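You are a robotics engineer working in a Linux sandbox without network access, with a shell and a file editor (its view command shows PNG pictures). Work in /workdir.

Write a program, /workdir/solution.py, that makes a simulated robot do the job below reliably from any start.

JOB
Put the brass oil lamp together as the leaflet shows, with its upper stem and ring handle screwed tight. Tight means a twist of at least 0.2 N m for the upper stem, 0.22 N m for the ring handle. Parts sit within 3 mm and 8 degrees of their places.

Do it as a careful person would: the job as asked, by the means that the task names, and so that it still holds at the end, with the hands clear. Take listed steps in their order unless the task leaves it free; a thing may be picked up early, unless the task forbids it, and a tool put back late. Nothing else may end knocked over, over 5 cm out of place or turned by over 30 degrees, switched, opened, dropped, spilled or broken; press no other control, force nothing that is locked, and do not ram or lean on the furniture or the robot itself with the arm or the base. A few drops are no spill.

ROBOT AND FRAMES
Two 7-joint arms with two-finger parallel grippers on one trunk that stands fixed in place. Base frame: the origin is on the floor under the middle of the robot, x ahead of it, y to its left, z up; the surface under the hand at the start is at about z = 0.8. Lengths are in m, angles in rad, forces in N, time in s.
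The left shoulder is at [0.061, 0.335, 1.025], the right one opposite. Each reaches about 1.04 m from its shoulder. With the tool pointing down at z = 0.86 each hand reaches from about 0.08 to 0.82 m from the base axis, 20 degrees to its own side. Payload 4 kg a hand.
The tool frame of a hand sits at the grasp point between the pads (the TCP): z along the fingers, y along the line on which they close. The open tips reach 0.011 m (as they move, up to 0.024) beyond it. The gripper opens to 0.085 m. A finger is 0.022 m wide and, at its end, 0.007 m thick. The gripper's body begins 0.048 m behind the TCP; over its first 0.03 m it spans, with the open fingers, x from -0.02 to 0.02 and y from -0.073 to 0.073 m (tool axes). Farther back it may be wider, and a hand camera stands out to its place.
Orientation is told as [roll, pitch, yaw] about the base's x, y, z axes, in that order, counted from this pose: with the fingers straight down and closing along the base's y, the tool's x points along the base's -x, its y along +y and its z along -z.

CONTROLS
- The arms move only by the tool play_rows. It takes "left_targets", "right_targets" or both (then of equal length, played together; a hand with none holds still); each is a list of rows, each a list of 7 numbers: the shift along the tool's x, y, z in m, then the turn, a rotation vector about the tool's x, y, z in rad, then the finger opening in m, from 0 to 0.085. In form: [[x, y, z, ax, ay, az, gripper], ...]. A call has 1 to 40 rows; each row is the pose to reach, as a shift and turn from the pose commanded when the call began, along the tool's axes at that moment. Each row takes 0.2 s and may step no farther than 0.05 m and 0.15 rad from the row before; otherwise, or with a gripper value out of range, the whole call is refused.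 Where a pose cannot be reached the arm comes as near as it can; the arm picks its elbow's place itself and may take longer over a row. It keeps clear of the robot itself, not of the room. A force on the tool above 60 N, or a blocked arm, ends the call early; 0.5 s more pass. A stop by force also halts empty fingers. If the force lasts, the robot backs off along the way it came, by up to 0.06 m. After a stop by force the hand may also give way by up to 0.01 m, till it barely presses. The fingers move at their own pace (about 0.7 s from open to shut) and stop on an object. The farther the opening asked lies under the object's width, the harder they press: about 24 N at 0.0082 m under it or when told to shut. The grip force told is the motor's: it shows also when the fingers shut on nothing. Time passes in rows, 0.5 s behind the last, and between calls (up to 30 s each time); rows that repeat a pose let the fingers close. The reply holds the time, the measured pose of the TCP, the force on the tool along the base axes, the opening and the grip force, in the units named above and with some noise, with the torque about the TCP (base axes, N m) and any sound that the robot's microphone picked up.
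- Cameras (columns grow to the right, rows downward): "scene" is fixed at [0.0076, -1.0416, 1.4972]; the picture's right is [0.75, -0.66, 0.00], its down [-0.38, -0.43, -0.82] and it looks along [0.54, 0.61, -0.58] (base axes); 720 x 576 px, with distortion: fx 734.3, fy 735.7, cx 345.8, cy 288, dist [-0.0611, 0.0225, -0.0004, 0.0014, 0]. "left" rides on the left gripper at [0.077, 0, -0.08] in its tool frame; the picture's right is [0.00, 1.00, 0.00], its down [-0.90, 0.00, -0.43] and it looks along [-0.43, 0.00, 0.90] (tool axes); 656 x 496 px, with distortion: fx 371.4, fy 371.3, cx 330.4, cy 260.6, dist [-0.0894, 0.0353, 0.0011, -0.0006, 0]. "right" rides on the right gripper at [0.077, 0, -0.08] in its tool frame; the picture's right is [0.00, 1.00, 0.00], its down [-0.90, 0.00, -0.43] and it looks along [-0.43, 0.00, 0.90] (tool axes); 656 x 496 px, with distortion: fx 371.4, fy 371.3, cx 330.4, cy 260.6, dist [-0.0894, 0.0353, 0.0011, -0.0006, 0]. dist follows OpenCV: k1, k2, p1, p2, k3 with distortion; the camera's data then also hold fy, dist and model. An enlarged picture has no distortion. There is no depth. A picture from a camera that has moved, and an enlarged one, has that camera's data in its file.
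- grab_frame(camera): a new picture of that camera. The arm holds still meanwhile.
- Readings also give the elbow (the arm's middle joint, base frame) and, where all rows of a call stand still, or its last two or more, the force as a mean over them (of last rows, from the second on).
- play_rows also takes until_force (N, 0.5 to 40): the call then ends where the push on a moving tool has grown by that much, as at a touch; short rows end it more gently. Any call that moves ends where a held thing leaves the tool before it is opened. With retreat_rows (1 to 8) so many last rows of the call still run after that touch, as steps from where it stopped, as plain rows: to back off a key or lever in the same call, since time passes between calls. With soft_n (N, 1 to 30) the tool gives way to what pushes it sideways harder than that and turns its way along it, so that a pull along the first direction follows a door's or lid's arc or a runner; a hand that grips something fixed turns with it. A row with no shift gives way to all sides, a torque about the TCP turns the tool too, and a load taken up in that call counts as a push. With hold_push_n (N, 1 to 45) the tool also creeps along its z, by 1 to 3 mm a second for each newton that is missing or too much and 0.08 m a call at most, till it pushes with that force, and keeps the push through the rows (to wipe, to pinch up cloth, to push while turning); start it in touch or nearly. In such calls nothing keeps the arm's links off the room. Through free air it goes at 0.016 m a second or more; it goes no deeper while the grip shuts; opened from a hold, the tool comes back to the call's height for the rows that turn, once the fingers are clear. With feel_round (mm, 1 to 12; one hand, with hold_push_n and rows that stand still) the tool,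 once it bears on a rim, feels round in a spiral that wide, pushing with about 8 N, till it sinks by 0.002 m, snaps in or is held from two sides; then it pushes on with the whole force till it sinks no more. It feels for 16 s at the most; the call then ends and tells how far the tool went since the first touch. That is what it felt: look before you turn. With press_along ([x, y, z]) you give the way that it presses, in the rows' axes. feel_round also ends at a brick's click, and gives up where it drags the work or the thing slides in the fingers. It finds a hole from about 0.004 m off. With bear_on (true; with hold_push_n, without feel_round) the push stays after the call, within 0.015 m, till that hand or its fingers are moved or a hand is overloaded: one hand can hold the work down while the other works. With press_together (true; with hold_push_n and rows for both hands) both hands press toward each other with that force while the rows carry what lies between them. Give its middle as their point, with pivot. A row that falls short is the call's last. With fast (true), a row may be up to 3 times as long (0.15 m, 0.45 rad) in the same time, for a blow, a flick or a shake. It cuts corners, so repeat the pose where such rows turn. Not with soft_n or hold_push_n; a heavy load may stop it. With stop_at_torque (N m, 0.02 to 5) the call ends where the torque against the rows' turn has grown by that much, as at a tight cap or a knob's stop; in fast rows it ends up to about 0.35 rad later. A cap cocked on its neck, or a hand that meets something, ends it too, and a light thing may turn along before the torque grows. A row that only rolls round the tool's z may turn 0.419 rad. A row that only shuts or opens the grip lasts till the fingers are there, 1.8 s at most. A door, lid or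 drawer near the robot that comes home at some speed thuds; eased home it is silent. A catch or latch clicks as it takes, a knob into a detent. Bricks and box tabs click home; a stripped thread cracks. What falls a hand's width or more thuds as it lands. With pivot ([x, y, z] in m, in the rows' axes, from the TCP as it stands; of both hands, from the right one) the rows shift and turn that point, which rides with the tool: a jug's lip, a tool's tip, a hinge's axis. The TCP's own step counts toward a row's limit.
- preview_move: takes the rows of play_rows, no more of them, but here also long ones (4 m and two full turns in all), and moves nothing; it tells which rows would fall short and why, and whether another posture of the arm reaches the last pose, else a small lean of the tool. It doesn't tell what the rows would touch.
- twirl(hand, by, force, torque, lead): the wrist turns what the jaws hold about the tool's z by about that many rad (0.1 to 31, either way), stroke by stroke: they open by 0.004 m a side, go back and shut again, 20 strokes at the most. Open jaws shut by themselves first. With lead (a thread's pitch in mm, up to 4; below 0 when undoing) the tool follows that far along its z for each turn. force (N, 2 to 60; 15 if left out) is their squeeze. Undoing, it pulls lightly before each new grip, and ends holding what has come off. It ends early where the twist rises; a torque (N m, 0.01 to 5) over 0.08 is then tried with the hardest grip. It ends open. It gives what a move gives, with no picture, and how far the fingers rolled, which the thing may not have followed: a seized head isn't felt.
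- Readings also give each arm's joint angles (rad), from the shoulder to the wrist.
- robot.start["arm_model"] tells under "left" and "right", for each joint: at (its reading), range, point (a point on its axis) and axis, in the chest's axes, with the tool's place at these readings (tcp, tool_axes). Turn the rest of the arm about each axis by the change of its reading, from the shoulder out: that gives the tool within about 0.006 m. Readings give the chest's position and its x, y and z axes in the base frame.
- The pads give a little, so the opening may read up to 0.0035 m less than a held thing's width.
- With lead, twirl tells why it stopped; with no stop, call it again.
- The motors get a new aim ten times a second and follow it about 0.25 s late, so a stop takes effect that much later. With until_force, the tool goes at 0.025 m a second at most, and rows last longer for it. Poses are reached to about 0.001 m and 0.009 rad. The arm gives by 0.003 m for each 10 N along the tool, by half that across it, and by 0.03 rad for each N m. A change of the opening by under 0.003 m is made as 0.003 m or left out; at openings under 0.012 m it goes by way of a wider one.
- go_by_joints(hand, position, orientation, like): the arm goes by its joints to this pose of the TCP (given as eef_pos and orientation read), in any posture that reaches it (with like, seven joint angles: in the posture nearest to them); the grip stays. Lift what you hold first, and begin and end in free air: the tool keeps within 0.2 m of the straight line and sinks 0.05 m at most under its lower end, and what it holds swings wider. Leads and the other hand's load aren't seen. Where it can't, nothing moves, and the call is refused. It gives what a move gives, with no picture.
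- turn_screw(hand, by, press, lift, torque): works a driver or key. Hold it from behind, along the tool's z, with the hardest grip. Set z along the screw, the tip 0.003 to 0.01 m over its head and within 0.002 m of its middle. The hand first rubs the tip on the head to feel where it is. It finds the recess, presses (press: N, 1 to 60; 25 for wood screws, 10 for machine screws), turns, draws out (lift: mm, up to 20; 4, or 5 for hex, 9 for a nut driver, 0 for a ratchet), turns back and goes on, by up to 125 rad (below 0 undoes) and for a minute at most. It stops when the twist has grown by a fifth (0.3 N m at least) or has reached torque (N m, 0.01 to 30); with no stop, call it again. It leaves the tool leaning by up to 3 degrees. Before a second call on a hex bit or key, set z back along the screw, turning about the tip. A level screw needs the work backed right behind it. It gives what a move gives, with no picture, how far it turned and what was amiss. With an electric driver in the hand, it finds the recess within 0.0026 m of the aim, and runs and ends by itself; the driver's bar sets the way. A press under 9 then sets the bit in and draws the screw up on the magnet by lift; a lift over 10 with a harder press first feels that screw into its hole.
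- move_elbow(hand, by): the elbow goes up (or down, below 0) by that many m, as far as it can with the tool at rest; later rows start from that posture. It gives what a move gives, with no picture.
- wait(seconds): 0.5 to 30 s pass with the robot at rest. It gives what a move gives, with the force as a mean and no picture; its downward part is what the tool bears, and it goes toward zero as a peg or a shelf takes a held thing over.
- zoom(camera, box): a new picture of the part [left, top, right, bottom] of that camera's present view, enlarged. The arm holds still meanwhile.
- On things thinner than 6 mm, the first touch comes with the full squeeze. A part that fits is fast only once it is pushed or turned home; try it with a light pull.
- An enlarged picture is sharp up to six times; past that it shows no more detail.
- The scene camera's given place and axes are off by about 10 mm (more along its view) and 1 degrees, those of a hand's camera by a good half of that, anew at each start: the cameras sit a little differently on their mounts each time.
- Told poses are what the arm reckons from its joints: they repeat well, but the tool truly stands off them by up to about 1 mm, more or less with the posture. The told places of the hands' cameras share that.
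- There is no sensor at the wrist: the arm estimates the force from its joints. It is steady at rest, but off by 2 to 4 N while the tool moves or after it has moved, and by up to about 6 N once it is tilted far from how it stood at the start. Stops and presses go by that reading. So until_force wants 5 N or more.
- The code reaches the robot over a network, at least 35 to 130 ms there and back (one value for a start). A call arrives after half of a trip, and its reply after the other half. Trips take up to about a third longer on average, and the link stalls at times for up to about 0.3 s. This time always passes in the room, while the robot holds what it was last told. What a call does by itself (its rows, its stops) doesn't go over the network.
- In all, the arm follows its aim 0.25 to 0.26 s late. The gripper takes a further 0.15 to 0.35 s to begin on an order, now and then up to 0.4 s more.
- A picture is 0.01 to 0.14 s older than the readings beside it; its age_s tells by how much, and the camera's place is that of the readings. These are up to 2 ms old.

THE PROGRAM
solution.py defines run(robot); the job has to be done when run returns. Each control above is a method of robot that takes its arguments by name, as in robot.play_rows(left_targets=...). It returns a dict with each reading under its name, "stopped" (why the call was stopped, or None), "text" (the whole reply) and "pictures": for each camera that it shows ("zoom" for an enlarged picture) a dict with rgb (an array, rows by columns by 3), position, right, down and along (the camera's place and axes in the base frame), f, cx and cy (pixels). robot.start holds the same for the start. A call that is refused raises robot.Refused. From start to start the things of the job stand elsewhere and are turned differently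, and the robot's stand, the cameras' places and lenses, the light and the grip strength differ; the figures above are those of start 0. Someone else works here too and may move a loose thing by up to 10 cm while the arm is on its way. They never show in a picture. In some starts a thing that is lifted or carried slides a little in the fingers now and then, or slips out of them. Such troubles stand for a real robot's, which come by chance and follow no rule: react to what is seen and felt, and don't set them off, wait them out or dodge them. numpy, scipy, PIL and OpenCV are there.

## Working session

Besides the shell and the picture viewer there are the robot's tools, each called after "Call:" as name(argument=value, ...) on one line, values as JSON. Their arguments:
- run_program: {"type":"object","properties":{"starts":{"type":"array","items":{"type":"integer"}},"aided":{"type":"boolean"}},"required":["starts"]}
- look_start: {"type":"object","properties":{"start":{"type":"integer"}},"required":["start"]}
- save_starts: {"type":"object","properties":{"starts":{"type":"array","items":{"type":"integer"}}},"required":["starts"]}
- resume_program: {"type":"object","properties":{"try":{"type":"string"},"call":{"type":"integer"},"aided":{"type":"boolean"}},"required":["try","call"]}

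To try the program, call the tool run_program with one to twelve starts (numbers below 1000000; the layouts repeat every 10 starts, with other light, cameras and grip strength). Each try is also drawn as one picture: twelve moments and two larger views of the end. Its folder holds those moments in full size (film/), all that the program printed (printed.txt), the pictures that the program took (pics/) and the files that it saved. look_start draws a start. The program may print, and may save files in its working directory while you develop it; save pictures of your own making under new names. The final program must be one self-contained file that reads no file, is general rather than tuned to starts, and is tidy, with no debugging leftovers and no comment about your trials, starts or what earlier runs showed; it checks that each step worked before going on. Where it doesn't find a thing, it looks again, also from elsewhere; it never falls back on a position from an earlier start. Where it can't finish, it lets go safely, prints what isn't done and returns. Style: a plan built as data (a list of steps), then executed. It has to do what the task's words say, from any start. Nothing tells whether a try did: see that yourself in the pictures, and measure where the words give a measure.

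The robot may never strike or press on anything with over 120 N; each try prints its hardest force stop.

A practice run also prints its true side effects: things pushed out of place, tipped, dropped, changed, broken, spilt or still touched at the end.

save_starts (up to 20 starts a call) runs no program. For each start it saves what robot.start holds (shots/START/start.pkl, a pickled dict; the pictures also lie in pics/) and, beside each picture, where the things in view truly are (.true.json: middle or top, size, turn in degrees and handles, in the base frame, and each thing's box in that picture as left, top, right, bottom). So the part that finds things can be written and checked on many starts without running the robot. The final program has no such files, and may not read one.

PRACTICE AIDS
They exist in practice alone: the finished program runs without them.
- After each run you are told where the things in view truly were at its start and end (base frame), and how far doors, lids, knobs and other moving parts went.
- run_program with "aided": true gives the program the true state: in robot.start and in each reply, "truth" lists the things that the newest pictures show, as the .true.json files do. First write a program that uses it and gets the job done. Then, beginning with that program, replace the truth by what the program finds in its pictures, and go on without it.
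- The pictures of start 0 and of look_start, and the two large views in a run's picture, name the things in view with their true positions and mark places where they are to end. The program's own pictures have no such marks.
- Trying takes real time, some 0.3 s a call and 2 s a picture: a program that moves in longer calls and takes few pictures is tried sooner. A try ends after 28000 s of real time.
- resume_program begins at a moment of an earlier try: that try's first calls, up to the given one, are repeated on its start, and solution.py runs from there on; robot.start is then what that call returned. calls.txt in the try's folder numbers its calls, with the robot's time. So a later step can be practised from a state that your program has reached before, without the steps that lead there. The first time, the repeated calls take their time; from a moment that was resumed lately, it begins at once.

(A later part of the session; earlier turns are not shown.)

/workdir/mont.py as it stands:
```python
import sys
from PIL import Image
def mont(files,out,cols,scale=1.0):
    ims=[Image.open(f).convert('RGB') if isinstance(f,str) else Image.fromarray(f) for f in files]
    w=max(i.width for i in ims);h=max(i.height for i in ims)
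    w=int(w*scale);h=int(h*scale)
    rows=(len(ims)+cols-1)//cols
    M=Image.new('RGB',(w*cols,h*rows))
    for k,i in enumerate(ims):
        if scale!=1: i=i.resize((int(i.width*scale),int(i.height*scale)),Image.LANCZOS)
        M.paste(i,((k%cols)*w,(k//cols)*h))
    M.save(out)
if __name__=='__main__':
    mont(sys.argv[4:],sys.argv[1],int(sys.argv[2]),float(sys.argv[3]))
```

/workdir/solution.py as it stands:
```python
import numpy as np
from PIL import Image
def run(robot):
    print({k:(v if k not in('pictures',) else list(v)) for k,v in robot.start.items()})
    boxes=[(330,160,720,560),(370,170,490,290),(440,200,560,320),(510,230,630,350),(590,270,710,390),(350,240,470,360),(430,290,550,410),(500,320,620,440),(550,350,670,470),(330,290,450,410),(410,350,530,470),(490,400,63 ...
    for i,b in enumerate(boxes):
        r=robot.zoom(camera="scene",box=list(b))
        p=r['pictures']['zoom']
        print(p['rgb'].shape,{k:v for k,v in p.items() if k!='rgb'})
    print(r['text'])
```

View /workdir/tmp/left.png

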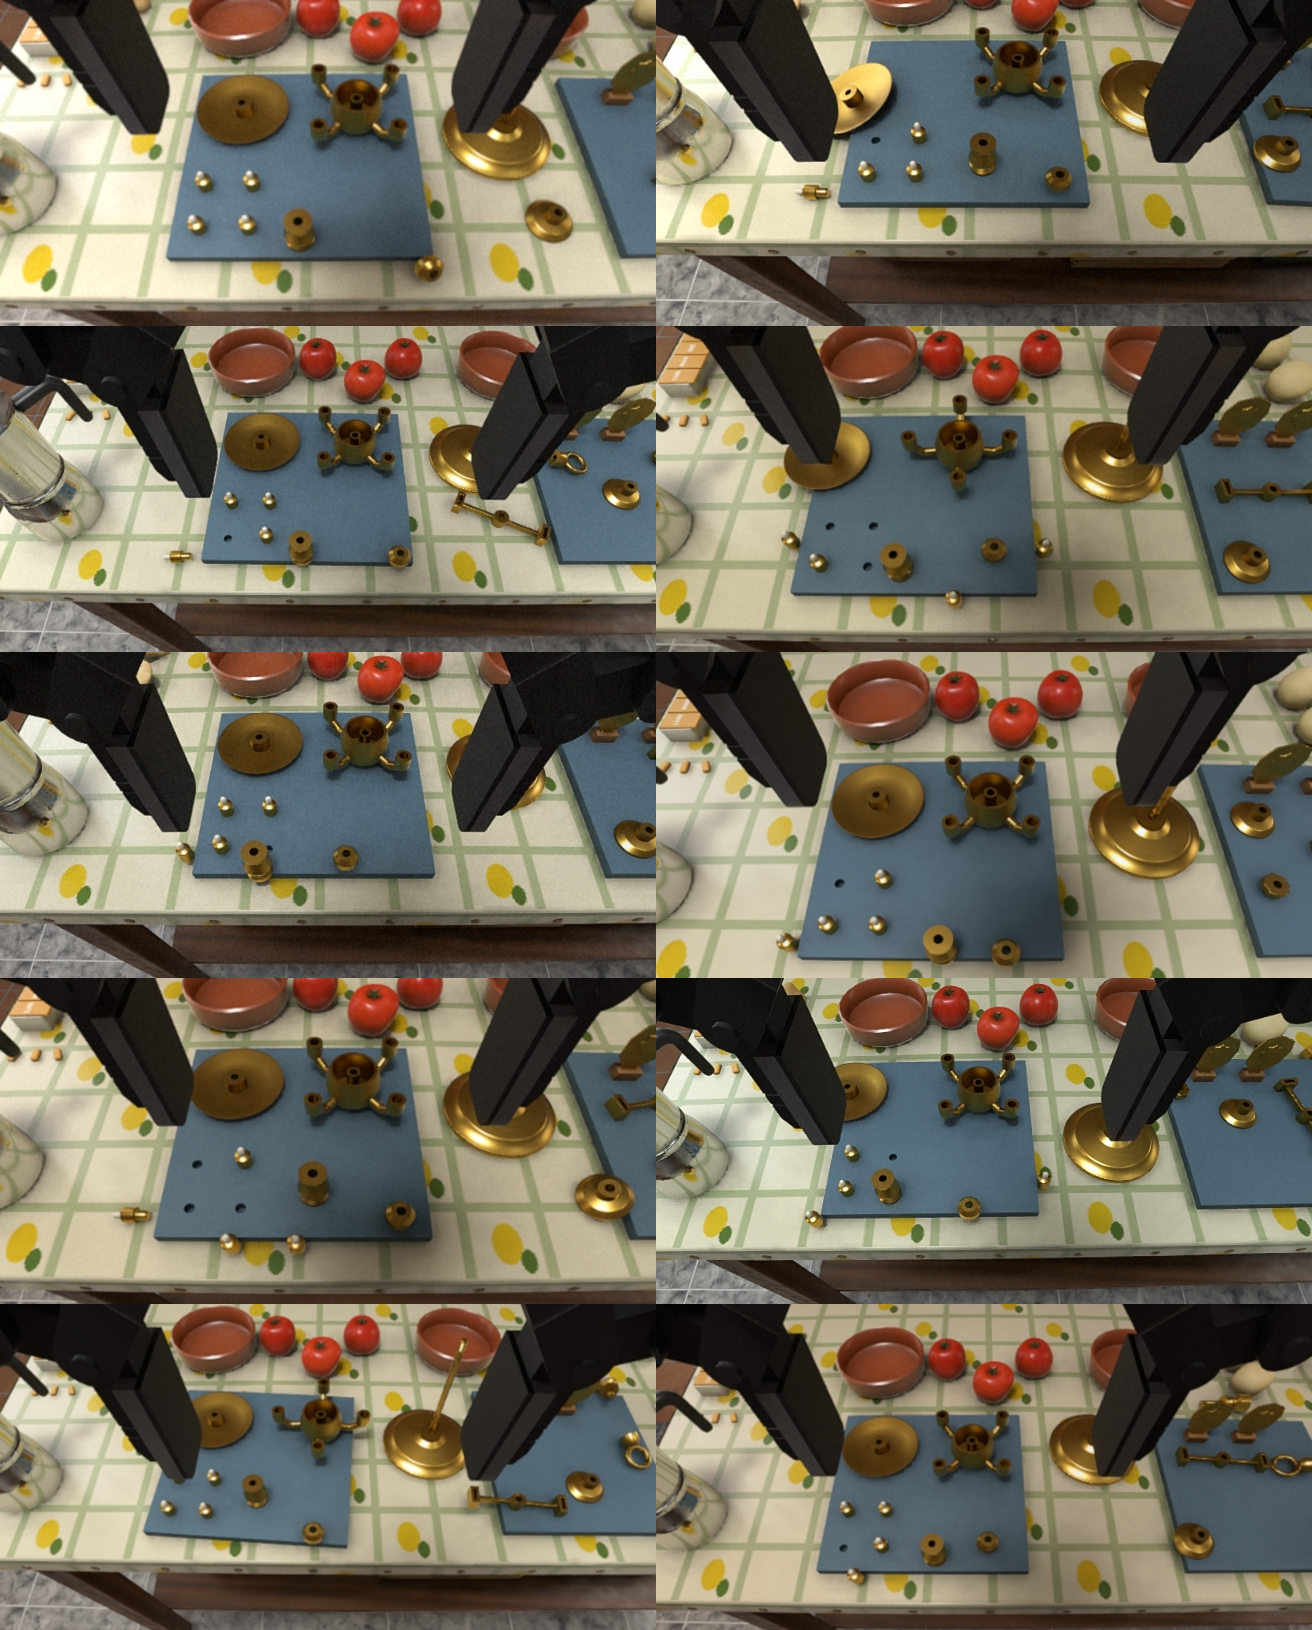

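View /workdir/tmp/right.png

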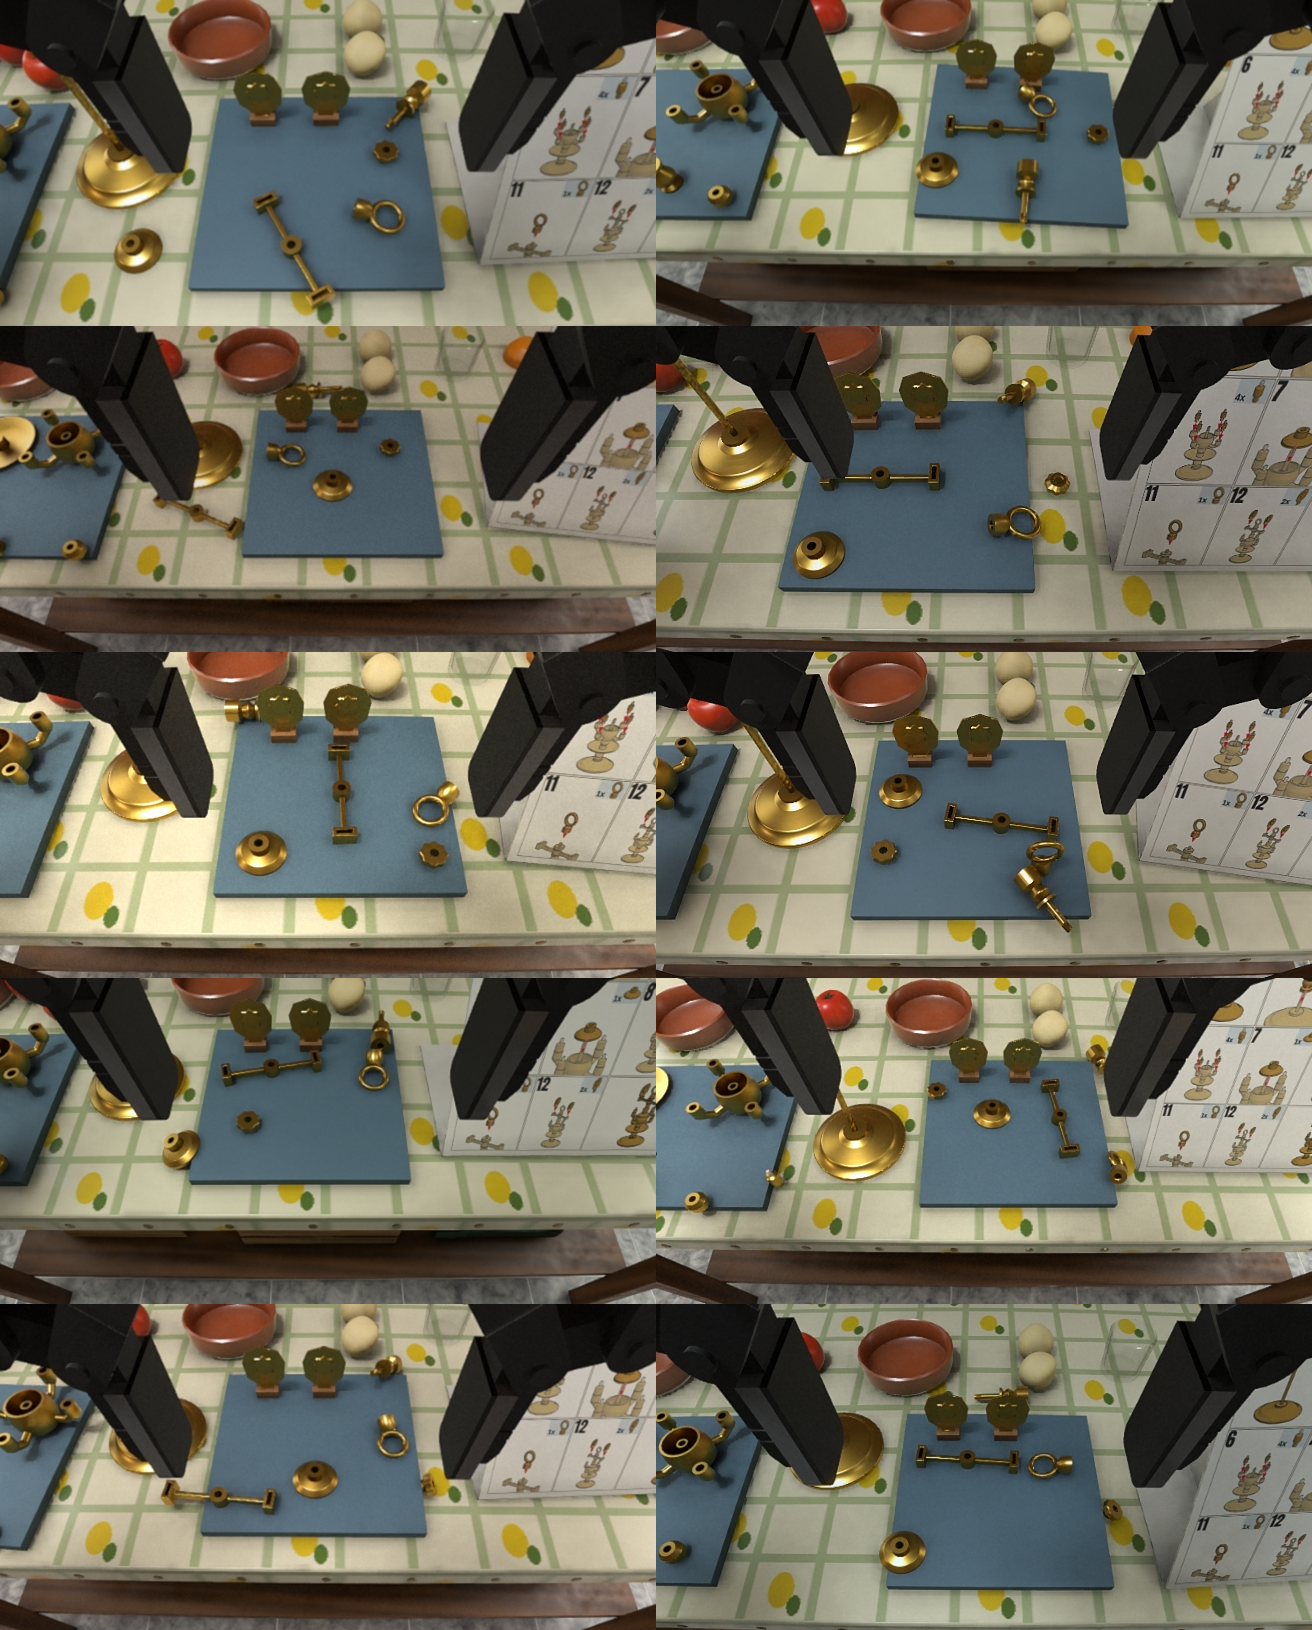

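```bash
cd /workdir; pip list 2>/dev/null | head -40; lscpu | egrep "Model name|Flags" | cut -c1-200; mkdir -p src; python3 - <<'EOF'
import pickle,numpy as np
from scipy.spatial.transform import Rotation as Ro
np.set_printoptions(precision=4,suppress=True)
for s in (0,3):
  st=pickle.load(open(f'shots/{s}/start.pkl','rb'))
  print({k:v for k,v in st['pictures']['left'].items() if k!='rgb'})
  for h in ('left','right'):
    m=st['arm_model'][h]
    R=np.eye(3);t=np.zeros(3)
    print(h)
    for a,p,q in zip(m['axis'],m['point'],m['at']):
        a=np.array(a);p=np.array(p);a/=np.linalg.norm(a)
        print(R@a,R@p+t)
        Q=Ro.from_rotvec(-q*a).as_matrix()
        t=t+R@(p-Q@p);R=R@Q
    print(R@np.array(m['tcp'])+t);print(R@np.array(m['tool_axes']).T)
for s in range(10):
  st=pickle.load(open(f'shots/{s}/start.pkl','rb'))
  for h in ('left','right'):
    p=st['pictures'][h]
    R=Ro.from_euler('xyz',st[h+'_orientation']).as_matrix()@np.diag([-1,1,-1.])
    print(s,h,p['rgb'].shape,p['f'],p['fy'],p['cx'],p['cy'],p['dist'],R.T@(p['position']-st[h+'_eef_pos']),R.T@p['along'],R.T@p['right'])
EOF
```

```text
{'position': array([0.3565, 0.1489, 1.1547]), 'right': array([0.0014, 1.    , 0.001 ]), 'down': array([ 0.9022, -0.0017,  0.4314]), 'along': array([ 0.4314,  0.0003, -0.9022]), 'f': 371.4, 'cx': 330.4, 'cy': 260.6, 'fy': 371.3, 'dist': array([-0.0894,  0.0353,  0.0011, -0.0006,  0.    ]), 'model': 'radial', 'age_s': 0.044}
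left
[ 0.  0. -1.] [ 0.06    0.33   -0.1284]
[-0.  1.  0.] [0.06   0.3354 0.    ]
[-0.0001  0.      1.    ] [0.0599 0.3418 0.2103]
[-0.      1.     -0.0001] [0.06   0.3354 0.4207]
[-0.      0.0001  1.    ] [0.06   0.329  0.6291]
[ 0.      1.     -0.0001] [0.06   0.3289 0.735 ]
[0.0001 0.0001 1.    ] [0.0599 0.3287 0.9025]
[0.0599 0.3287 1.0445]
[[-1.     -0.      0.0001]
 [ 0.     -1.      0.0001]
 [ 0.0001  0.0001  1.    ]]
right
[0. 0. 1.] [ 0.06   -0.33   -0.1284]
[0. 1. 0.] [ 0.0599 -0.3354  0.    ]
[-0.0001  0.     -1.    ] [ 0.06   -0.3417  0.2105]
[ 0.      1.     -0.0001] [ 0.06   -0.3353  0.4208]
[-0.0001 -0.0001 -1.    ] [ 0.06   -0.329   0.6293]
[ 0.0001  1.     -0.0001] [ 0.06   -0.3287  0.7352]
[-0.     -0.0001 -1.    ] [ 0.0601 -0.3286  0.9026]
[ 0.0601 -0.3286  1.0447]
[[-1.     -0.0001  0.    ]
 [ 0.0001 -1.      0.0001]
 [ 0.      0.0001  1.    ]]
{'position': array([0.3594, 0.1493, 1.1858]), 'right': array([-0.0002,  1.    , -0.0024]), 'down': array([0.9027, 0.0012, 0.4303]), 'along': array([ 0.4303, -0.0021, -0.9027]), 'f': 371.4, 'cx': 330.4, 'cy': 260.6, 'fy': 371.3, 'dist': array([-0.0894,  0.0353,  0.0011, -0.0006,  0.    ]), 'model': 'radial', 'age_s': 0.08}
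left
[ 0.  0. -1.] [ 0.06    0.33   -0.1284]
[0. 1. 0.] [0.06   0.3353 0.    ]
[ 0. -0.  1.] [0.06   0.3418 0.2104]
[ 0.  1. -0.] [0.06   0.3354 0.4207]
[-0.0001  0.      1.    ] [0.06   0.329  0.6291]
[ 0.  1. -0.] [0.06   0.3289 0.7351]
[-0.0001  0.      1.    ] [0.06   0.3286 0.9025]
[0.0601 0.3286 1.0446]
[[-1.     -0.0001 -0.0001]
 [ 0.0001 -1.      0.    ]
 [-0.0001  0.      1.    ]]
right
[0. 0. 1.] [ 0.06   -0.33   -0.1284]
[0.0001 1.     0.    ] [ 0.06   -0.3354  0.    ]
[-0.0001  0.     -1.    ] [ 0.06   -0.3417  0.2104]
[ 0.0001  1.     -0.    ] [ 0.0601 -0.3353  0.4208]
[-0. -0. -1.] [ 0.0601 -0.3289  0.6292]
[ 0.0002  1.     -0.0001] [ 0.0601 -0.3288  0.7351]
[-0.     -0.0002 -1.    ] [ 0.0602 -0.3286  0.9026]
[ 0.0603 -0.3286  1.0446]
[[-1.     -0.0001  0.    ]
 [ 0.0001 -1.      0.0002]
 [ 0.      0.0002  1.    ]]
0 left (496, 656, 3) 371.4 371.3 330.4 260.6 [-0.0894  0.0353  0.0011 -0.0006  0.    ] [ 0.0784 -0.0007 -0.081 ] [-0.4314  0.0003  0.9022] [-0.0014  1.     -0.001 ]
0 right (496, 656, 3) 371.4 371.3 330.4 260.6 [-0.0894  0.0353  0.0011 -0.0006  0.    ] [ 0.0761  0.0004 -0.0814] [-0.4318  0.0009  0.902 ] [-0.0004  1.     -0.0012]
1 left (496, 656, 3) 371.4 371.3 330.4 260.6 [-0.0894  0.0353  0.0011 -0.0006  0.    ] [ 0.0779  0.0012 -0.0807] [-0.4302 -0.001   0.9028] [-0.0005  1.      0.0008]
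1 right (496, 656, 3) 371.4 371.3 330.4 260.6 [-0.0894  0.0353  0.0011 -0.0006  0.    ] [ 0.0766 -0.0008 -0.0812] [-0.4305 -0.0002  0.9026] [0.0009 1.     0.0006]
2 left (496, 656, 3) 371.4 371.3 330.4 260.6 [-0.0894  0.0353  0.0011 -0.0006  0.    ] [ 0.0756  0.0006 -0.0807] [-0.4301 -0.0006  0.9027] [-0.0001  1.      0.0007]
2 right (496, 656, 3) 371.4 371.3 330.4 260.6 [-0.0894  0.0353  0.0011 -0.0006  0.    ] [ 0.0778 -0.0001 -0.081 ] [-0.4301 -0.0003  0.9028] [0.0001 1.     0.0005]
3 left (496, 656, 3) 371.4 371.3 330.4 260.6 [-0.0894  0.0353  0.0011 -0.0006  0.    ] [ 0.0756  0.0013 -0.0809] [-0.4303 -0.0012  0.9027] [0.0022 1.     0.0024]
3 right (496, 656, 3) 371.4 371.3 330.4 260.6 [-0.0894  0.0353  0.0011 -0.0006  0.    ] [ 0.0777 -0.0004 -0.0814] [-0.4301 -0.001   0.9028] [0.0015 1.     0.0017]
4 left (496, 656, 3) 371.4 371.3 330.4 260.6 [-0.0894  0.0353  0.0011 -0.0006  0.    ] [ 0.0773 -0.0011 -0.0806] [-0.4314  0.0007  0.9022] [-0.0011  1.     -0.0012]
4 right (496, 656, 3) 371.4 371.3 330.4 260.6 [-0.0894  0.0353  0.0011 -0.0006  0.    ] [ 0.0769  0.0007 -0.0808] [-0.4313  0.0001  0.9023] [-0.0016  1.     -0.0009]
5 left (496, 656, 3) 371.4 371.3 330.4 260.6 [-0.0894  0.0353  0.0011 -0.0006  0.    ] [ 0.0752  0.0008 -0.0807] [-0.4295 -0.0002  0.9031] [-0.0004  1.     -0.0001]
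5 right (496, 656, 3) 371.4 371.3 330.4 260.6 [-0.0894  0.0353  0.0011 -0.0006  0.    ] [ 0.0778 -0.0006 -0.0812] [-0.4303 -0.0002  0.9026] [0.0003 1.     0.0005]
6 left (496, 656, 3) 371.4 371.3 330.4 260.6 [-0.0894  0.0353  0.0011 -0.0006  0.    ] [ 0.0779  0.0007 -0.0806] [-0.4301 -0.0007  0.9028] [0.0003 1.     0.001 ]
6 right (496, 656, 3) 371.4 371.3 330.4 260.6 [-0.0894  0.0353  0.0011 -0.0006  0.    ] [ 0.0761 -0.0003 -0.0808] [-0.4316 -0.0011  0.9021] [-0.0002  1.      0.0011]
7 left (496, 656, 3) 371.4 371.3 330.4 260.6 [-0.0894  0.0353  0.0011 -0.0006  0.    ] [ 0.0777 -0.0017 -0.0808] [-0.4308  0.      0.9025] [0.0021 1.     0.0009]
7 right (496, 656, 3) 371.4 371.3 330.4 260.6 [-0.0894  0.0353  0.0011 -0.0006  0.    ] [ 0.0763  0.001  -0.0812] [-0.4306 -0.0006  0.9026] [0.0009 1.     0.0011]
8 left (496, 656, 3) 371.4 371.3 330.4 260.6 [-0.0894  0.0353  0.0011 -0.0006  0.    ] [ 0.0763 -0.0015 -0.0805] [-0.4295 -0.0005  0.9031] [0.0012 1.     0.0011]
8 right (496, 656, 3) 371.4 371.3 330.4 260.6 [-0.0894  0.0353  0.0011 -0.0006  0.    ] [ 0.077   0.0011 -0.0813] [-0.429  -0.0012  0.9033] [0.0003 1.     0.0015]
9 left (496, 656, 3) 371.4 371.3 330.4 260.6 [-0.0894  0.0353  0.0011 -0.0006  0.    ] [ 0.0761 -0.0015 -0.0808] [-0.4299 -0.0003  0.9029] [-0.001   1.     -0.0001]
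9 right (496, 656, 3) 371.4 371.3 330.4 260.6 [-0.0894  0.0353  0.0011 -0.0006  0.    ] [ 0.0787  0.0007 -0.0806] [-0.43    0.0015  0.9028] [-0.0001  1.     -0.0017]bash: lscpu: command not found
```

Call:
run_program(starts=[0], aided=true)

```text
start 0: the program ran to its end; ended at 21 s after 23 calls; force stops 0; side effects: none; picture: runs/003_start0/film.png
truly, at the start (base frame, m): lamp foot middle [0.65, -0.06, 0.886], turned -90.0 degrees; baluster middle [0.509, 0.169, 0.833], turned -5.0 degrees; drip pan middle [0.675, 0.24, 0.822], turned -90.0 degrees; brass bead middle [0.478, 0.046, 0.814], turned -65.0 degrees; oil font middle [0.66, 0.11, 0.834], turned -45.0 degrees; wick holder middle [0.52, 0.27, 0.822], turned -90.0 degrees; wick holder middle [0.52, 0.22, 0.822], turned -90.0 degrees; wick holder middle [0.57, 0.27, 0.822], turned -90.0 degrees; wick holder middle [0.57, 0.22, 0.822], turned -90.0 degrees; font lid middle [0.535, -0.095, 0.81], turned -62.0 degrees; shade bar middle [0.53, -0.261, 0.822], turned 30.0 degrees; fluted collar middle [0.646, -0.362, 0.82], turned 92.0 degrees; lamp shade middle [0.7, -0.22, 0.85], turned 0.0 degrees; lamp shade middle [0.7, -0.295, 0.85], turned 0.0 degrees; upper stem middle [0.708, -0.39, 0.826], turned 56.0 degrees; ring handle middle [0.565, -0.351, 0.822], turned -12.0 degrees
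truly, at the end (base frame, m): lamp foot middle [0.65, -0.06, 0.886], turned -90.0 degrees; baluster middle [0.509, 0.169, 0.833], turned -5.0 degrees; drip pan middle [0.675, 0.24, 0.822], turned -90.0 degrees; brass bead middle [0.478, 0.046, 0.814], turned -65.0 degrees; oil font middle [0.66, 0.11, 0.834], turned -45.0 degrees; wick holder middle [0.52, 0.27, 0.822], turned -90.0 degrees; wick holder middle [0.52, 0.22, 0.822], turned -90.0 degrees; wick holder middle [0.57, 0.27, 0.822], turned -90.0 degrees; wick holder middle [0.57, 0.22, 0.822], turned -90.0 degrees; font lid middle [0.535, -0.095, 0.81], turned -62.0 degrees; shade bar middle [0.53, -0.261, 0.822], turned 30.0 degrees; fluted collar middle [0.646, -0.362, 0.82], turned 92.0 degrees; lamp shade middle [0.7, -0.22, 0.85], turned 0.0 degrees; lamp shade middle [0.7, -0.295, 0.85], turned 0.0 degrees; upper stem middle [0.708, -0.39, 0.826], turned 56.0 degrees; ring handle middle [0.565, -0.351, 0.822], turned -12.0 degrees
/workdir/runs/003_start0 ['.link', 'solution.py', 'printed.txt', 'pics'] True 2 3.13.15 (main, Aug  5 2026, 12:25:43) [GCC 15.3.0]
0.06919264793395996
0.34514927864074707
NO IK [ 0.72781944 -0.39        1.00222798]
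go right [-0.49  0.83 -1.06  1.1   0.65  1.67  2.73] [ 0.02  0.01  0.04 -0.02 -0.   -0.01  0.01] [-0.0002 -0.0002 -0.    ] [ 0.0018 -0.0015  0.002 ] 2.5
go right [-0.27  0.99 -0.91  0.61  0.7   1.84  2.93] [ 0.01  0.03 -0.03 -0.02  0.03  0.    0.  ] [ 0.0006  0.0003 -0.0001] [-0.0026 -0.0025 -0.003 ] 4.9
go right [-0.32  0.7  -0.89  1.24  0.47  1.54  2.63] [ 0.02  0.02  0.02 -0.02  0.01 -0.    0.01] [-0.      0.0003  0.0001] [ 0.0002  0.0015 -0.002 ] 7.5
NO IK [ 0.71981944 -0.22        1.02622798]
go right [ 0.08  0.8  -0.8   1.04  0.46  1.58  2.4 ] [ 0.01  0.02  0.01 -0.02  0.    0.    0.01] [-0.0002  0.0003 -0.0004] [ 0.0022  0.0015 -0.002 ] 9.8
go right [-0.41  0.25 -0.65  1.53  0.15  1.42  2.9 ] [-0.    0.02 -0.   -0.01  0.01 -0.   -0.  ] [-0.0007 -0.0001  0.0004] [-0.002 -0.002  0.001] 12.5
go left [ 0.13  0.58 -0.33  1.22  0.13  1.48  2.71] [-0.01  0.02 -0.01 -0.02  0.01  0.01  0.  ] [ 0.0008  0.0001 -0.0009] [0.0018 0.0045 0.002 ] 14.1
NO IK [0.69481944 0.24       0.99822798]
NO IK [0.67981944 0.11       1.01022798]
go left [-0.08  0.56 -0.34  1.29  0.15  1.44  2.89] [ 0.    0.01  0.01 -0.01 -0.    0.    0.01] [ 0.0004  0.0005 -0.0001] [0.0038 0.0015 0.002 ] 15.9
go left [ 0.38  0.64 -0.3   1.16  0.11  1.46  2.49] [-0.02  0.02 -0.04 -0.01  0.02  0.   -0.01] [ 0.0003 -0.0003 -0.0001] [0.0018 0.0015 0.002 ] 18.6
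NO IK [ 0.65940055 -0.06        1.05531645]
go left [0.45 0.25 0.   1.47 0.   1.41 2.7 ] [-0.03 -0.   -0.04  0.    0.01 -0.   -0.01] [-0.0003  0.      0.    ] [ 0.003 -0.002 -0.002] 20.7
```

```bash
cd /workdir; P=runs/003_start0/pics; ls $P | tr '\n' ' '; python3 mont.py tmp/a.png 3 0.8 $P/*_zoom.png; cat > lg.py <<'EOF'
import pickle,cv2,numpy as np
np.set_printoptions(precision=4,suppress=True,linewidth=160)
def load(run,name='log.pkl'):
    L=pickle.load(open(f'/workdir/runs/{run}/{name}','rb'))
    for p in L: p['rgb']=cv2.imdecode(p['rgb'],1)
    return L
EOF
python3 - <<'EOF'
from lg import *
L=load('003_start0')
for p in L:
    T=p['T'];R=T[:3,:3]
    print(p['tag'],p['rgb'].shape,R.T@(p['position']-T[:3,3]),R.T@p['along'],R.T@p['right'],p['age_s'])
print(L[0]['reply'].keys(),L[1]['reply'].keys());print(L[1]['reply']['text']);print(L[0]['last']['text'])
EOF
```

```text
000_left.json 000_left.png 000_right.json 000_right.png 000_scene.json 000_scene.png 002_right.json 002_right.png 003_zoom.json 003_zoom.png 005_right.json 005_right.png 006_zoom.json 006_zoom.png 009_right.json 009_right.png 010_zoom.json 010_zoom.png 012_right.json 012_right.png 013_zoom.json 013_zoom.png 017_left.json 017_left.png 018_zoom.json 018_zoom.png 020_left.json 020_left.png 021_zoom.json 021_zoom.png 024_left.json 024_left.png 025_zoom.json 025_zoom.png ring handle top (496, 656, 3) [ 0.0761  0.0005 -0.0813] [-0.4316  0.0014  0.902 ] [-0.0014  1.     -0.0022] 0.05
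ring handle top (502, 656, 3) [ 0.0761  0.0006 -0.0814] [-0.432   0.0014  0.9018] [-0.0015  1.     -0.0023] 0.043
fluted collar top (496, 656, 3) [ 0.0761  0.0001 -0.0812] [-0.4305  0.0005  0.9027] [ 0.      1.     -0.0006] 0.032
fluted collar top (502, 656, 3) [ 0.0762  0.     -0.0812] [-0.4306  0.0005  0.9026] [-0.0002  1.     -0.0007] 0.048
shade bar top (496, 656, 3) [ 0.0763  0.0004 -0.0813] [-0.4316  0.0008  0.902 ] [-0.0001  1.     -0.0009] 0.033
shade bar top (502, 656, 3) [ 0.0763  0.0003 -0.0813] [-0.4314  0.0009  0.9021] [-0.0001  1.     -0.001 ] 0.049
font lid top (496, 656, 3) [ 0.0762  0.0001 -0.0815] [-0.4309  0.002   0.9025] [-0.0003  1.     -0.0023] 0.038
font lid top (502, 656, 3) [ 0.0762 -0.     -0.0816] [-0.431   0.0024  0.9024] [-0.0002  1.     -0.0027] 0.031
baluster top (496, 656, 3) [ 0.0788 -0.0012 -0.0809] [-0.4322  0.001   0.9018] [-0.0001  1.     -0.0012] 0.031
baluster top (502, 656, 3) [ 0.079  -0.0013 -0.0811] [-0.4331  0.0011  0.9013] [-0.0002  1.     -0.0014] 0.038
wick holder top (496, 656, 3) [ 0.0785 -0.0016 -0.0805] [-0.431   0.0029  0.9023] [ 0.0005  1.     -0.003 ] 0.056
wick holder top (502, 656, 3) [ 0.0784 -0.0018 -0.0806] [-0.4309  0.0034  0.9024] [ 0.0004  1.     -0.0035] 0.024
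brass bead top (496, 656, 3) [ 0.0785 -0.0012 -0.0808] [-0.4309  0.0016  0.9025] [-0.0002  1.     -0.0019] 0.057
brass bead top (502, 656, 3) [ 0.0784 -0.001  -0.0809] [-0.4308  0.0014  0.9025] [-0.0001  1.     -0.0016] 0.039
dict_keys(['stopped', 'text', 'taken', 'truth']) dict_keys(['stopped', 'text', '5.04 times; it has an f, cx and cy of its own', 'truth'])
5.04 times; it has an f, cx and cy of its own
time: 2.5
left_eef_pos: [0.4349, 0.1497, 1.0738]
left_orientation: [0.0, 0.0, 0.0]
left_force: [-0.3, 0.3, 0.0]
left_moment: [0.03, -0.06, 0.1]
left_finger_gap: 0.0851
left_finger_force: 0.1
left_joint angles: [0.145, 0.281, -0.407, 1.463, 0.112, 1.421, 2.587]
left_elbow: [0.1739, 0.319, 1.43]
right_eef_pos: [0.5846, -0.3512, 0.9982]
right_orientation: [-0.002, 0.119, -0.002]
right_force: [0.2, -0.2, 2.5]
right_moment: [-0.07, -0.11, -0.08]
right_finger_gap: 0.0851
right_finger_force: 0.1
right_joint angles: [-0.464, 0.84, -1.026, 1.084, 0.646, 1.653, 2.745]
right_elbow: [0.333, -0.4761, 1.3099]
chest position: [0.0001, -0.0001, 1.0249]
chest axes: [[1.0, 0.0, 0.0], [0.0, 1.0, 0.0], [0.0, 0.0, 1.0]]
```

View /workdir/tmp/a.png

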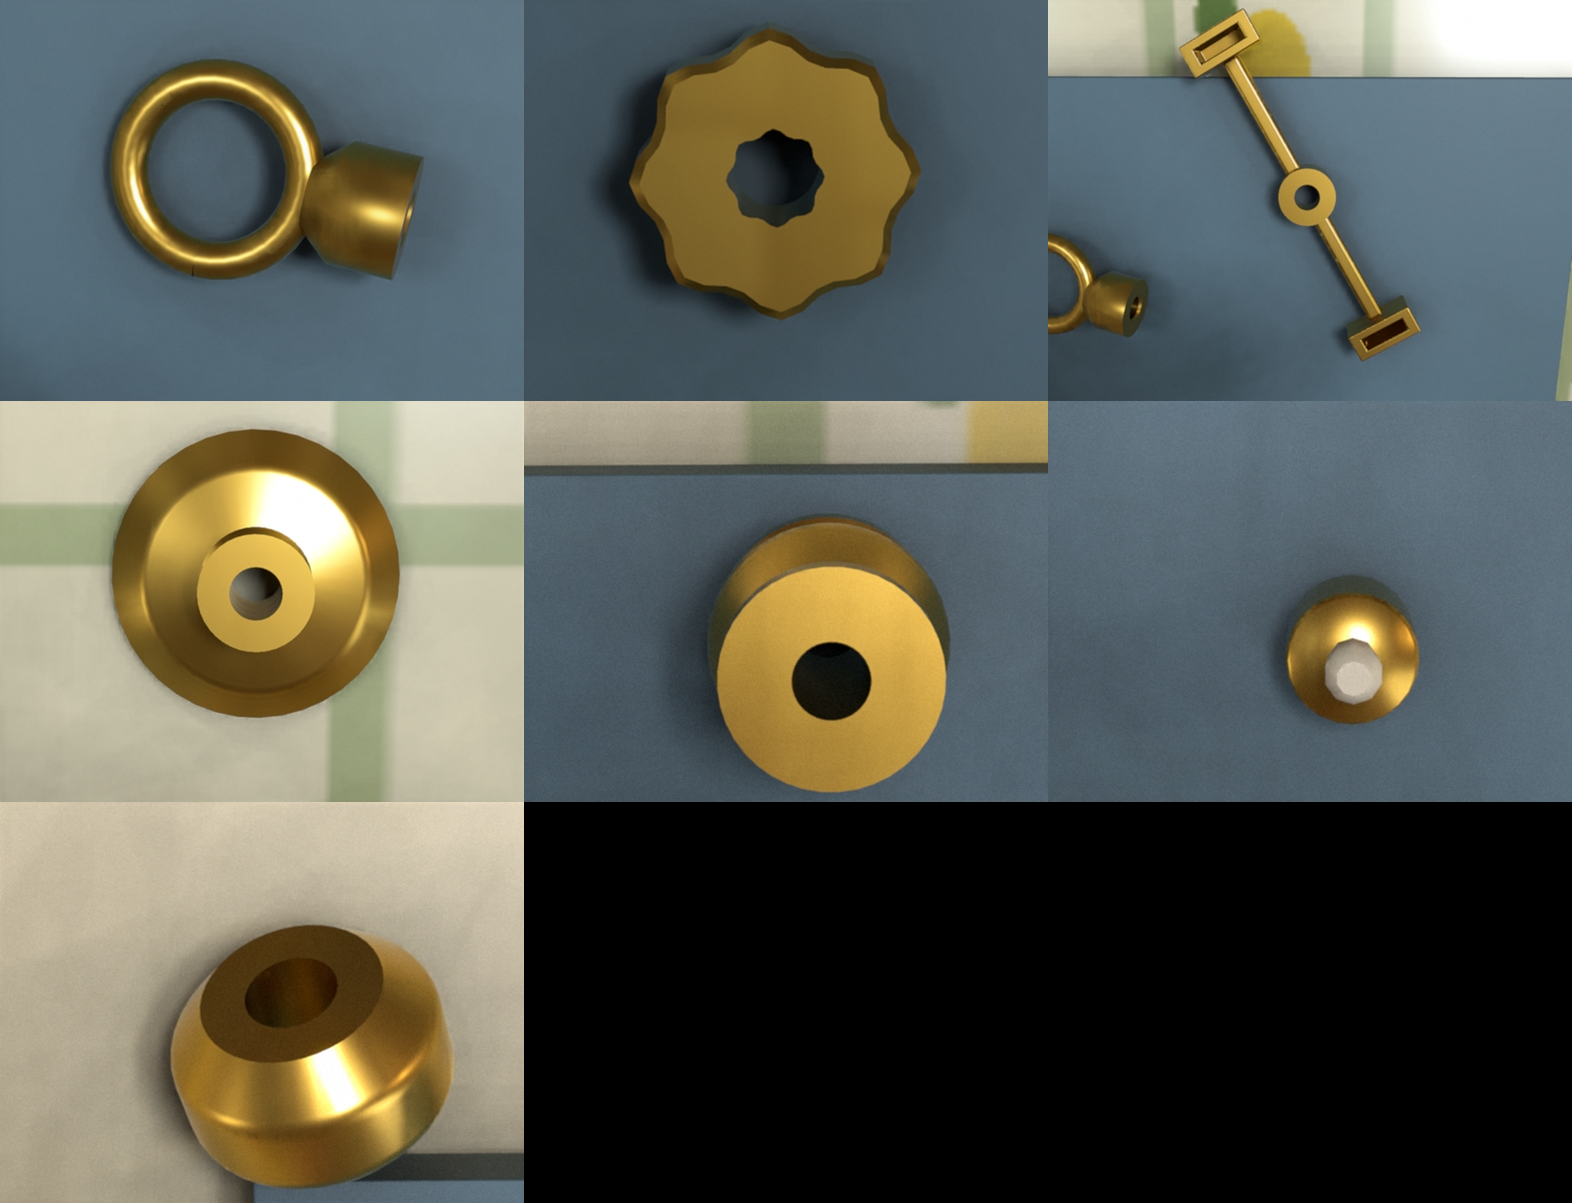

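```bash
cd /workdir; cat > tmp/e1.py <<'EOF'
def run(robot):
    t0=time.time()
    b=Bot(robot); d=np.radians
    tr={}
    for t in robot.start['truth']: tr.setdefault(t['name'],np.array(t['centre']))
    park={h:tool([.40,.45*s,1.15],np.pi,d(20)) for h,s in (('left',1),('right',-1))}
    try:
      for h in park:
        b.keep('survey',h,robot.start,h)
        T=b.T(h); T[2,3]=1.15; b.line(h,T); b.go(h,park[h])
      for h,s in (('left',1),('right',-1)):
        for x,y,yaw,tilt in ((.5,.42,0,30),(.66,.42,-35,30),(.68,.25,0,25),(.62,.05,-25,30),(.48,0.0,40,35),(.5,.2,90,10),(.5,.22,-90,10),(.45,.22,0,50)):
            if b.go(h,tool([x,y*s,1.10],np.pi+d(yaw)*s,d(tilt))):
                b.shot(h,'survey')
        b.go(h,park[h])
      print('real',time.time()-t0)
      for h,items in (('right',[('upper stem',.09,0),('ring handle',.07,-20),('fluted collar',.04,-10),('shade bar',.14,-50),('lamp shade',.1,10),('font lid',.06,30)]),('left',[('baluster',.05,-10),('drip pan',.10,10),('oil font',.10,-20),('wick holder',.04,0),('brass bead',.04,-30),('lamp foot',.11,-10)])):
        for n,size,az in items:
            P=tr[n].copy()
            if n=='lamp foot': P[2]=0.82
            for k,T in enumerate((look_pose(P,0,d(88),0.31,off=0.1,flip=True),look_pose(P,d(az),d(32),0.33,off=-0.45))):
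              if n=='lamp foot' and k==0: T=look_pose(P,0,d(80),0.36,off=0.1,flip=True)
              if k==1:
                U=T.copy(); U[2,3]+=0.14; b.go(h,U)
                b.line(h,T)
                b.call('wait',seconds=0.5)
                b.zoom(h,P,size,n+' side')
                if n=='lamp foot': b.shot(h,'rod')
                b.line(h,U)
              elif b.go(h,T): b.zoom(h,P,size,n+' top')
        b.go(h,park[h])
      print('real',time.time()-t0)
    finally: b.save()
EOF
cat src/x_core.py tmp/e1.py > solution.py
```

```text
(no output)
```

Call:
run_program(starts=[0], aided=true)

```text
start 0: the program ran to its end; ended at 344 s after 105 calls; force stops 0; side effects: none; picture: runs/004_start0/film.png
truly, at the start (base frame, m): lamp foot middle [0.65, -0.06, 0.886], turned -90.0 degrees; baluster middle [0.509, 0.169, 0.833], turned -5.0 degrees; drip pan middle [0.675, 0.24, 0.822], turned -90.0 degrees; brass bead middle [0.478, 0.046, 0.814], turned -65.0 degrees; oil font middle [0.66, 0.11, 0.834], turned -45.0 degrees; wick holder middle [0.52, 0.27, 0.822], turned -90.0 degrees; wick holder middle [0.52, 0.22, 0.822], turned -90.0 degrees; wick holder middle [0.57, 0.27, 0.822], turned -90.0 degrees; wick holder middle [0.57, 0.22, 0.822], turned -90.0 degrees; font lid middle [0.535, -0.095, 0.81], turned -62.0 degrees; shade bar middle [0.53, -0.261, 0.822], turned 30.0 degrees; fluted collar middle [0.646, -0.362, 0.82], turned 92.0 degrees; lamp shade middle [0.7, -0.22, 0.85], turned 0.0 degrees; lamp shade middle [0.7, -0.295, 0.85], turned 0.0 degrees; upper stem middle [0.708, -0.39, 0.826], turned 56.0 degrees; ring handle middle [0.565, -0.351, 0.822], turned -12.0 degrees
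truly, at the end (base frame, m): lamp foot middle [0.65, -0.06, 0.886], turned -90.0 degrees; baluster middle [0.509, 0.169, 0.833], turned -5.0 degrees; drip pan middle [0.675, 0.24, 0.822], turned -90.0 degrees; brass bead middle [0.478, 0.046, 0.814], turned -65.0 degrees; oil font middle [0.66, 0.11, 0.834], turned -45.0 degrees; wick holder middle [0.52, 0.27, 0.822], turned -90.0 degrees; wick holder middle [0.52, 0.22, 0.822], turned -90.0 degrees; wick holder middle [0.57, 0.27, 0.822], turned -90.0 degrees; wick holder middle [0.57, 0.22, 0.822], turned -90.0 degrees; font lid middle [0.535, -0.095, 0.81], turned -62.0 degrees; shade bar middle [0.53, -0.261, 0.822], turned 30.0 degrees; fluted collar middle [0.646, -0.362, 0.82], turned 92.0 degrees; lamp shade middle [0.7, -0.22, 0.85], turned 0.0 degrees; lamp shade middle [0.7, -0.295, 0.85], turned 0.0 degrees; upper stem middle [0.708, -0.39, 0.826], turned 56.0 degrees; ring handle middle [0.565, -0.351, 0.822], turned -12.0 degrees
.0002] [ 0.0016  0.0052 -0.0034] 157.0
go right [ 1.13  0.28  0.62  1.75  0.05  0.83 -0.59] [-0.03 -0.03 -0.04  0.02  0.03 -0.   -0.02] [-0.      0.0001 -0.0002] [ 0.0002  0.0021 -0.0006] 169.1
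go right [ 1.94  0.13  1.68  1.85 -0.17  1.2  -2.83] [ 0.1   0.06  0.21  0.03 -0.06  0.02  0.13] [ 0.0002  0.0004 -0.0003] [-0.0002  0.0002 -0.0014] 176.1
go right [ 0.18  0.43  0.77  1.14 -0.11  1.98  0.55] [-0.   -0.03 -0.02  0.02  0.02 -0.   -0.01] [-0.0002  0.0004 -0.0003] [0.0012 0.0021 0.0034] 190.6
go left [ 0.52  0.08 -0.    1.88  0.24  0.87 -0.65] [-0.06  0.   -0.06 -0.    0.01  0.   -0.  ] [-0.0006 -0.0001 -0.0003] [ 0.0006 -0.0009 -0.0015] 194.7
go left [ 0.5  -0.13  0.    1.89  0.04  1.27  2.81] [-0.02  0.   -0.   -0.   -0.    0.    0.01] [ 0.0001  0.0006 -0.    ] [0.0011 0.0042 0.0005] 205.6
go left [ 0.2   0.39  0.    1.51  0.09  0.88 -0.24] [ 0.02 -0.    0.03  0.   -0.01 -0.    0.01] [-0.0003 -0.0001 -0.0003] [0.0033 0.0021 0.0043] 219.9
go left [0.32 0.24 0.   1.52 0.06 1.27 2.63] [-0.03 -0.   -0.03  0.    0.   -0.   -0.  ] [-0.0003  0.0005  0.0002] [ 0.0031 -0.0018  0.0005] 229.1
go left [ 0.47  0.44  0.    1.38  0.2   0.99 -0.55] [ 0.01  0.    0.02 -0.   -0.01  0.    0.01] [-0.      0.0002 -0.0006] [0.0057 0.0001 0.0033] 243.7
go left [ 0.79  0.27  0.59  1.49 -0.17  1.31 -2.99] [ 0.01 -0.02  0.01  0.02  0.    0.    0.  ] [ 0.0002  0.0004 -0.0002] [ 0.0028  0.0002 -0.0021] 251.7
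go left [ 0.2   0.03  0.    1.97  0.11  0.77 -0.26] [ 0.17 -0.01  0.18  0.01 -0.01 -0.    0.01] [-0.     -0.0002 -0.0003] [-0.0027  0.0001 -0.0033] 265.0
go left [ 0.25 -0.17  0.    1.95  0.03  1.24  2.88] [ 0.05 -0.    0.04  0.    0.01 -0.   -0.01] [ 0.0003  0.0003 -0.0001] [-0.0022 -0.0017 -0.002 ] 275.0
go left [ 0.85  0.22  0.    1.77  0.36  0.92 -1.03] [ 0.01  0.    0.01 -0.   -0.01  0.    0.01] [ 0.0004 -0.0002  0.0001] [ 0.0006 -0.0009 -0.0015] 291.7
go left [ 0.66 -0.07  0.    1.89  0.02  1.2   3.  ] [-0.04  0.   -0.03 -0.   -0.   -0.    0.  ] [ 0.0004  0.0001 -0.0002] [-0.0007 -0.0018 -0.0056] 304.2
go left [ 0.84  0.53  0.    1.21  0.43  1.08 -0.99] [ 0.   -0.    0.01  0.   -0.   -0.01  0.01] [-0.0003 -0.0005  0.0001] [-0.0008  0.0034  0.0048] 321.0
go left [0.77 0.47 0.   1.19 0.07 1.38 2.54] [-0.02  0.   -0.04 -0.01  0.02  0.   -0.01] [ 0.0002 -0.0002  0.0005] [ 0.0019  0.0022 -0.0005] 332.1
go left [-0.26  0.36  0.    1.14  0.1   1.98  0.29] [ 0.01  0.    0.02 -0.   -0.    0.    0.01] [0.0001 0.0001 0.    ] [-0.0021 -0.0029 -0.0004] 344.0
real 297.3591377735138
```

```bash
cd /workdir; egrep "real|NO IK|STOP" runs/004_start0/printed.txt; python3 - <<'EOF'
from lg import *
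from mont import mont
L=load('004_start0')
mont([p['rgb'] for p in L if p['tag']=='survey'],'tmp/a.png',4,0.55)
S=[p for p in L if 'side' in p['tag']]
mont([p['rgb'][::-1,::-1].copy() for p in S],'tmp/b.png',3,0.8)
for p in L:
    T=p['T'];R=T[:3,:3]
    print(p['tag'],p['hand'],R.T@(p['position']-T[:3,3]),R.T@p['along'],R.T@p['right'],p['f'])
EOF
```

```text
NO IK [0.5  0.42 1.1 ]
NO IK [0.66 0.42 1.1 ]
NO IK [0.68 0.25 1.1 ]
NO IK [0.62 0.05 1.1 ]
NO IK [0.45 0.22 1.1 ]
NO IK [ 0.5  -0.42  1.1 ]
NO IK [ 0.66 -0.42  1.1 ]
NO IK [ 0.68 -0.25  1.1 ]
NO IK [ 0.62 -0.05  1.1 ]
NO IK [ 0.45 -0.22  1.1 ]
real 57.476301193237305
real 297.3591377735138
survey left [ 0.0784 -0.0007 -0.081 ] [-0.4314  0.0003  0.9022] [-0.0014  1.     -0.001 ] 371.4
survey right [ 0.0761  0.0004 -0.0814] [-0.4318  0.0009  0.902 ] [-0.0004  1.     -0.0012] 371.4
survey left [ 0.075  -0.0001 -0.0795] [-0.4285 -0.      0.9036] [0.0006 1.     0.0002] 371.4
survey left [ 0.0757 -0.0016 -0.0811] [-0.429  -0.0004  0.9034] [-0.0025  1.     -0.0008] 371.4
survey left [ 0.0773  0.0012 -0.0811] [-0.4308 -0.0017  0.9025] [0.0003 1.     0.0019] 371.4
survey right [ 0.0763 -0.001  -0.0817] [-0.4291 -0.0026  0.9032] [-0.0001  1.      0.0028] 371.4
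survey right [ 0.0763 -0.0011 -0.081 ] [-0.432  -0.0004  0.9018] [-0.0003  1.      0.0002] 371.4
survey right [ 0.0772  0.0011 -0.0816] [-0.4287 -0.0002  0.9035] [-0.001   1.     -0.0002] 371.4
upper stem top right [ 0.0785 -0.0004 -0.0808] [-0.4289 -0.0015  0.9034] [-0.0012  1.      0.0011] 1687.9
upper stem side right [ 0.0758  0.0005 -0.0812] [-0.432  -0.0001  0.9018] [-0.0023  1.     -0.001 ] 1555.3
ring handle top right [ 0.0785 -0.0005 -0.0808] [-0.4296 -0.0016  0.9031] [-0.0016  1.      0.001 ] 2181.1
ring handle side right [ 0.0758  0.0007 -0.081 ] [-0.4301  0.0008  0.9028] [-0.0001  1.     -0.0011] 2028.0
fluted collar top right [ 0.0783 -0.0004 -0.0806] [-0.4299 -0.002   0.9029] [-0.0011  1.      0.0017] 3794.3
fluted collar side right [ 0.0756  0.0006 -0.0811] [-0.4307  0.0003  0.9025] [-0.0008  1.     -0.0009] 3532.8
shade bar top right [ 0.0783 -0.0006 -0.0808] [-0.4286 -0.0004  0.9035] [-0.0006  1.      0.0001] 1073.1
shade bar side right [ 0.0766  0.0009 -0.0809] [-0.4292  0.0004  0.9031] [-0.0012  1.     -0.0009] 1020.7
lamp shade top right [ 0.0782 -0.0004 -0.0808] [-0.4287 -0.0018  0.9035] [-0.0001  1.      0.002 ] 1526.2
lamp shade side right [ 0.0757  0.0002 -0.081 ] [-0.4311  0.0008  0.9023] [-0.0007  1.     -0.0013] 1419.3
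font lid top right [ 0.0783 -0.0005 -0.0807] [-0.4298 -0.0017  0.903 ] [-0.0007  1.      0.0015] 2524.9
font lid side right [ 0.0755 -0.0002 -0.0813] [-0.4305 -0.0003  0.9025] [-0.0005  1.      0.0001] 2351.2
baluster top left [ 0.0762  0.0007 -0.0812] [-0.4299 -0.0005  0.9029] [-0.0003  1.      0.0004] 3033.8
baluster side left [ 0.0781 -0.0014 -0.0805] [-0.4318 -0.0003  0.9019] [-0.0006  1.      0.    ] 2850.2
drip pan top left [ 0.0758  0.001  -0.0814] [-0.4295 -0.0009  0.9031] [-0.0016  1.      0.0002] 1516.0
drip pan side left [ 0.0786 -0.0006 -0.0807] [-0.4318 -0.0006  0.902 ] [-0.0015  1.     -0.0001] 1426.8
oil font top left [ 0.076   0.0011 -0.0813] [-0.4291 -0.0007  0.9033] [-0.0018  1.      0.    ] 1516.0
oil font side left [ 0.0778 -0.0015 -0.0808] [-0.4307  0.001   0.9025] [-0.0007  1.     -0.0015] 1431.0
wick holder top left [ 0.0755  0.001  -0.0813] [-0.4285 -0.0008  0.9036] [-0.0008  1.      0.0006] 3794.3
wick holder side left [ 0.0781 -0.0007 -0.0811] [-0.4311 -0.0001  0.9024] [-0.0012  1.     -0.0006] 3599.5
brass bead top left [ 0.0761  0.001  -0.0813] [-0.4301 -0.002   0.9029] [-0.0014  1.      0.0015] 3794.3
brass bead side left [ 0.0775 -0.0014 -0.0808] [-0.431   0.0008  0.9024] [-0.0011  1.0001 -0.0014] 3526.8
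lamp foot top left [ 0.076   0.0007 -0.0814] [-0.4283 -0.0005  0.9037] [-0.0006  1.      0.0002] 1598.3
lamp foot side left [ 0.0786 -0.0012 -0.081 ] [-0.4316  0.0003  0.902 ] [-0.0005  0.9999 -0.0004] 1292.9
rod left [ 0.0786 -0.0011 -0.081 ] [-0.4317  0.0003  0.902 ] [-0.0004  0.9999 -0.0005] 371.4
```

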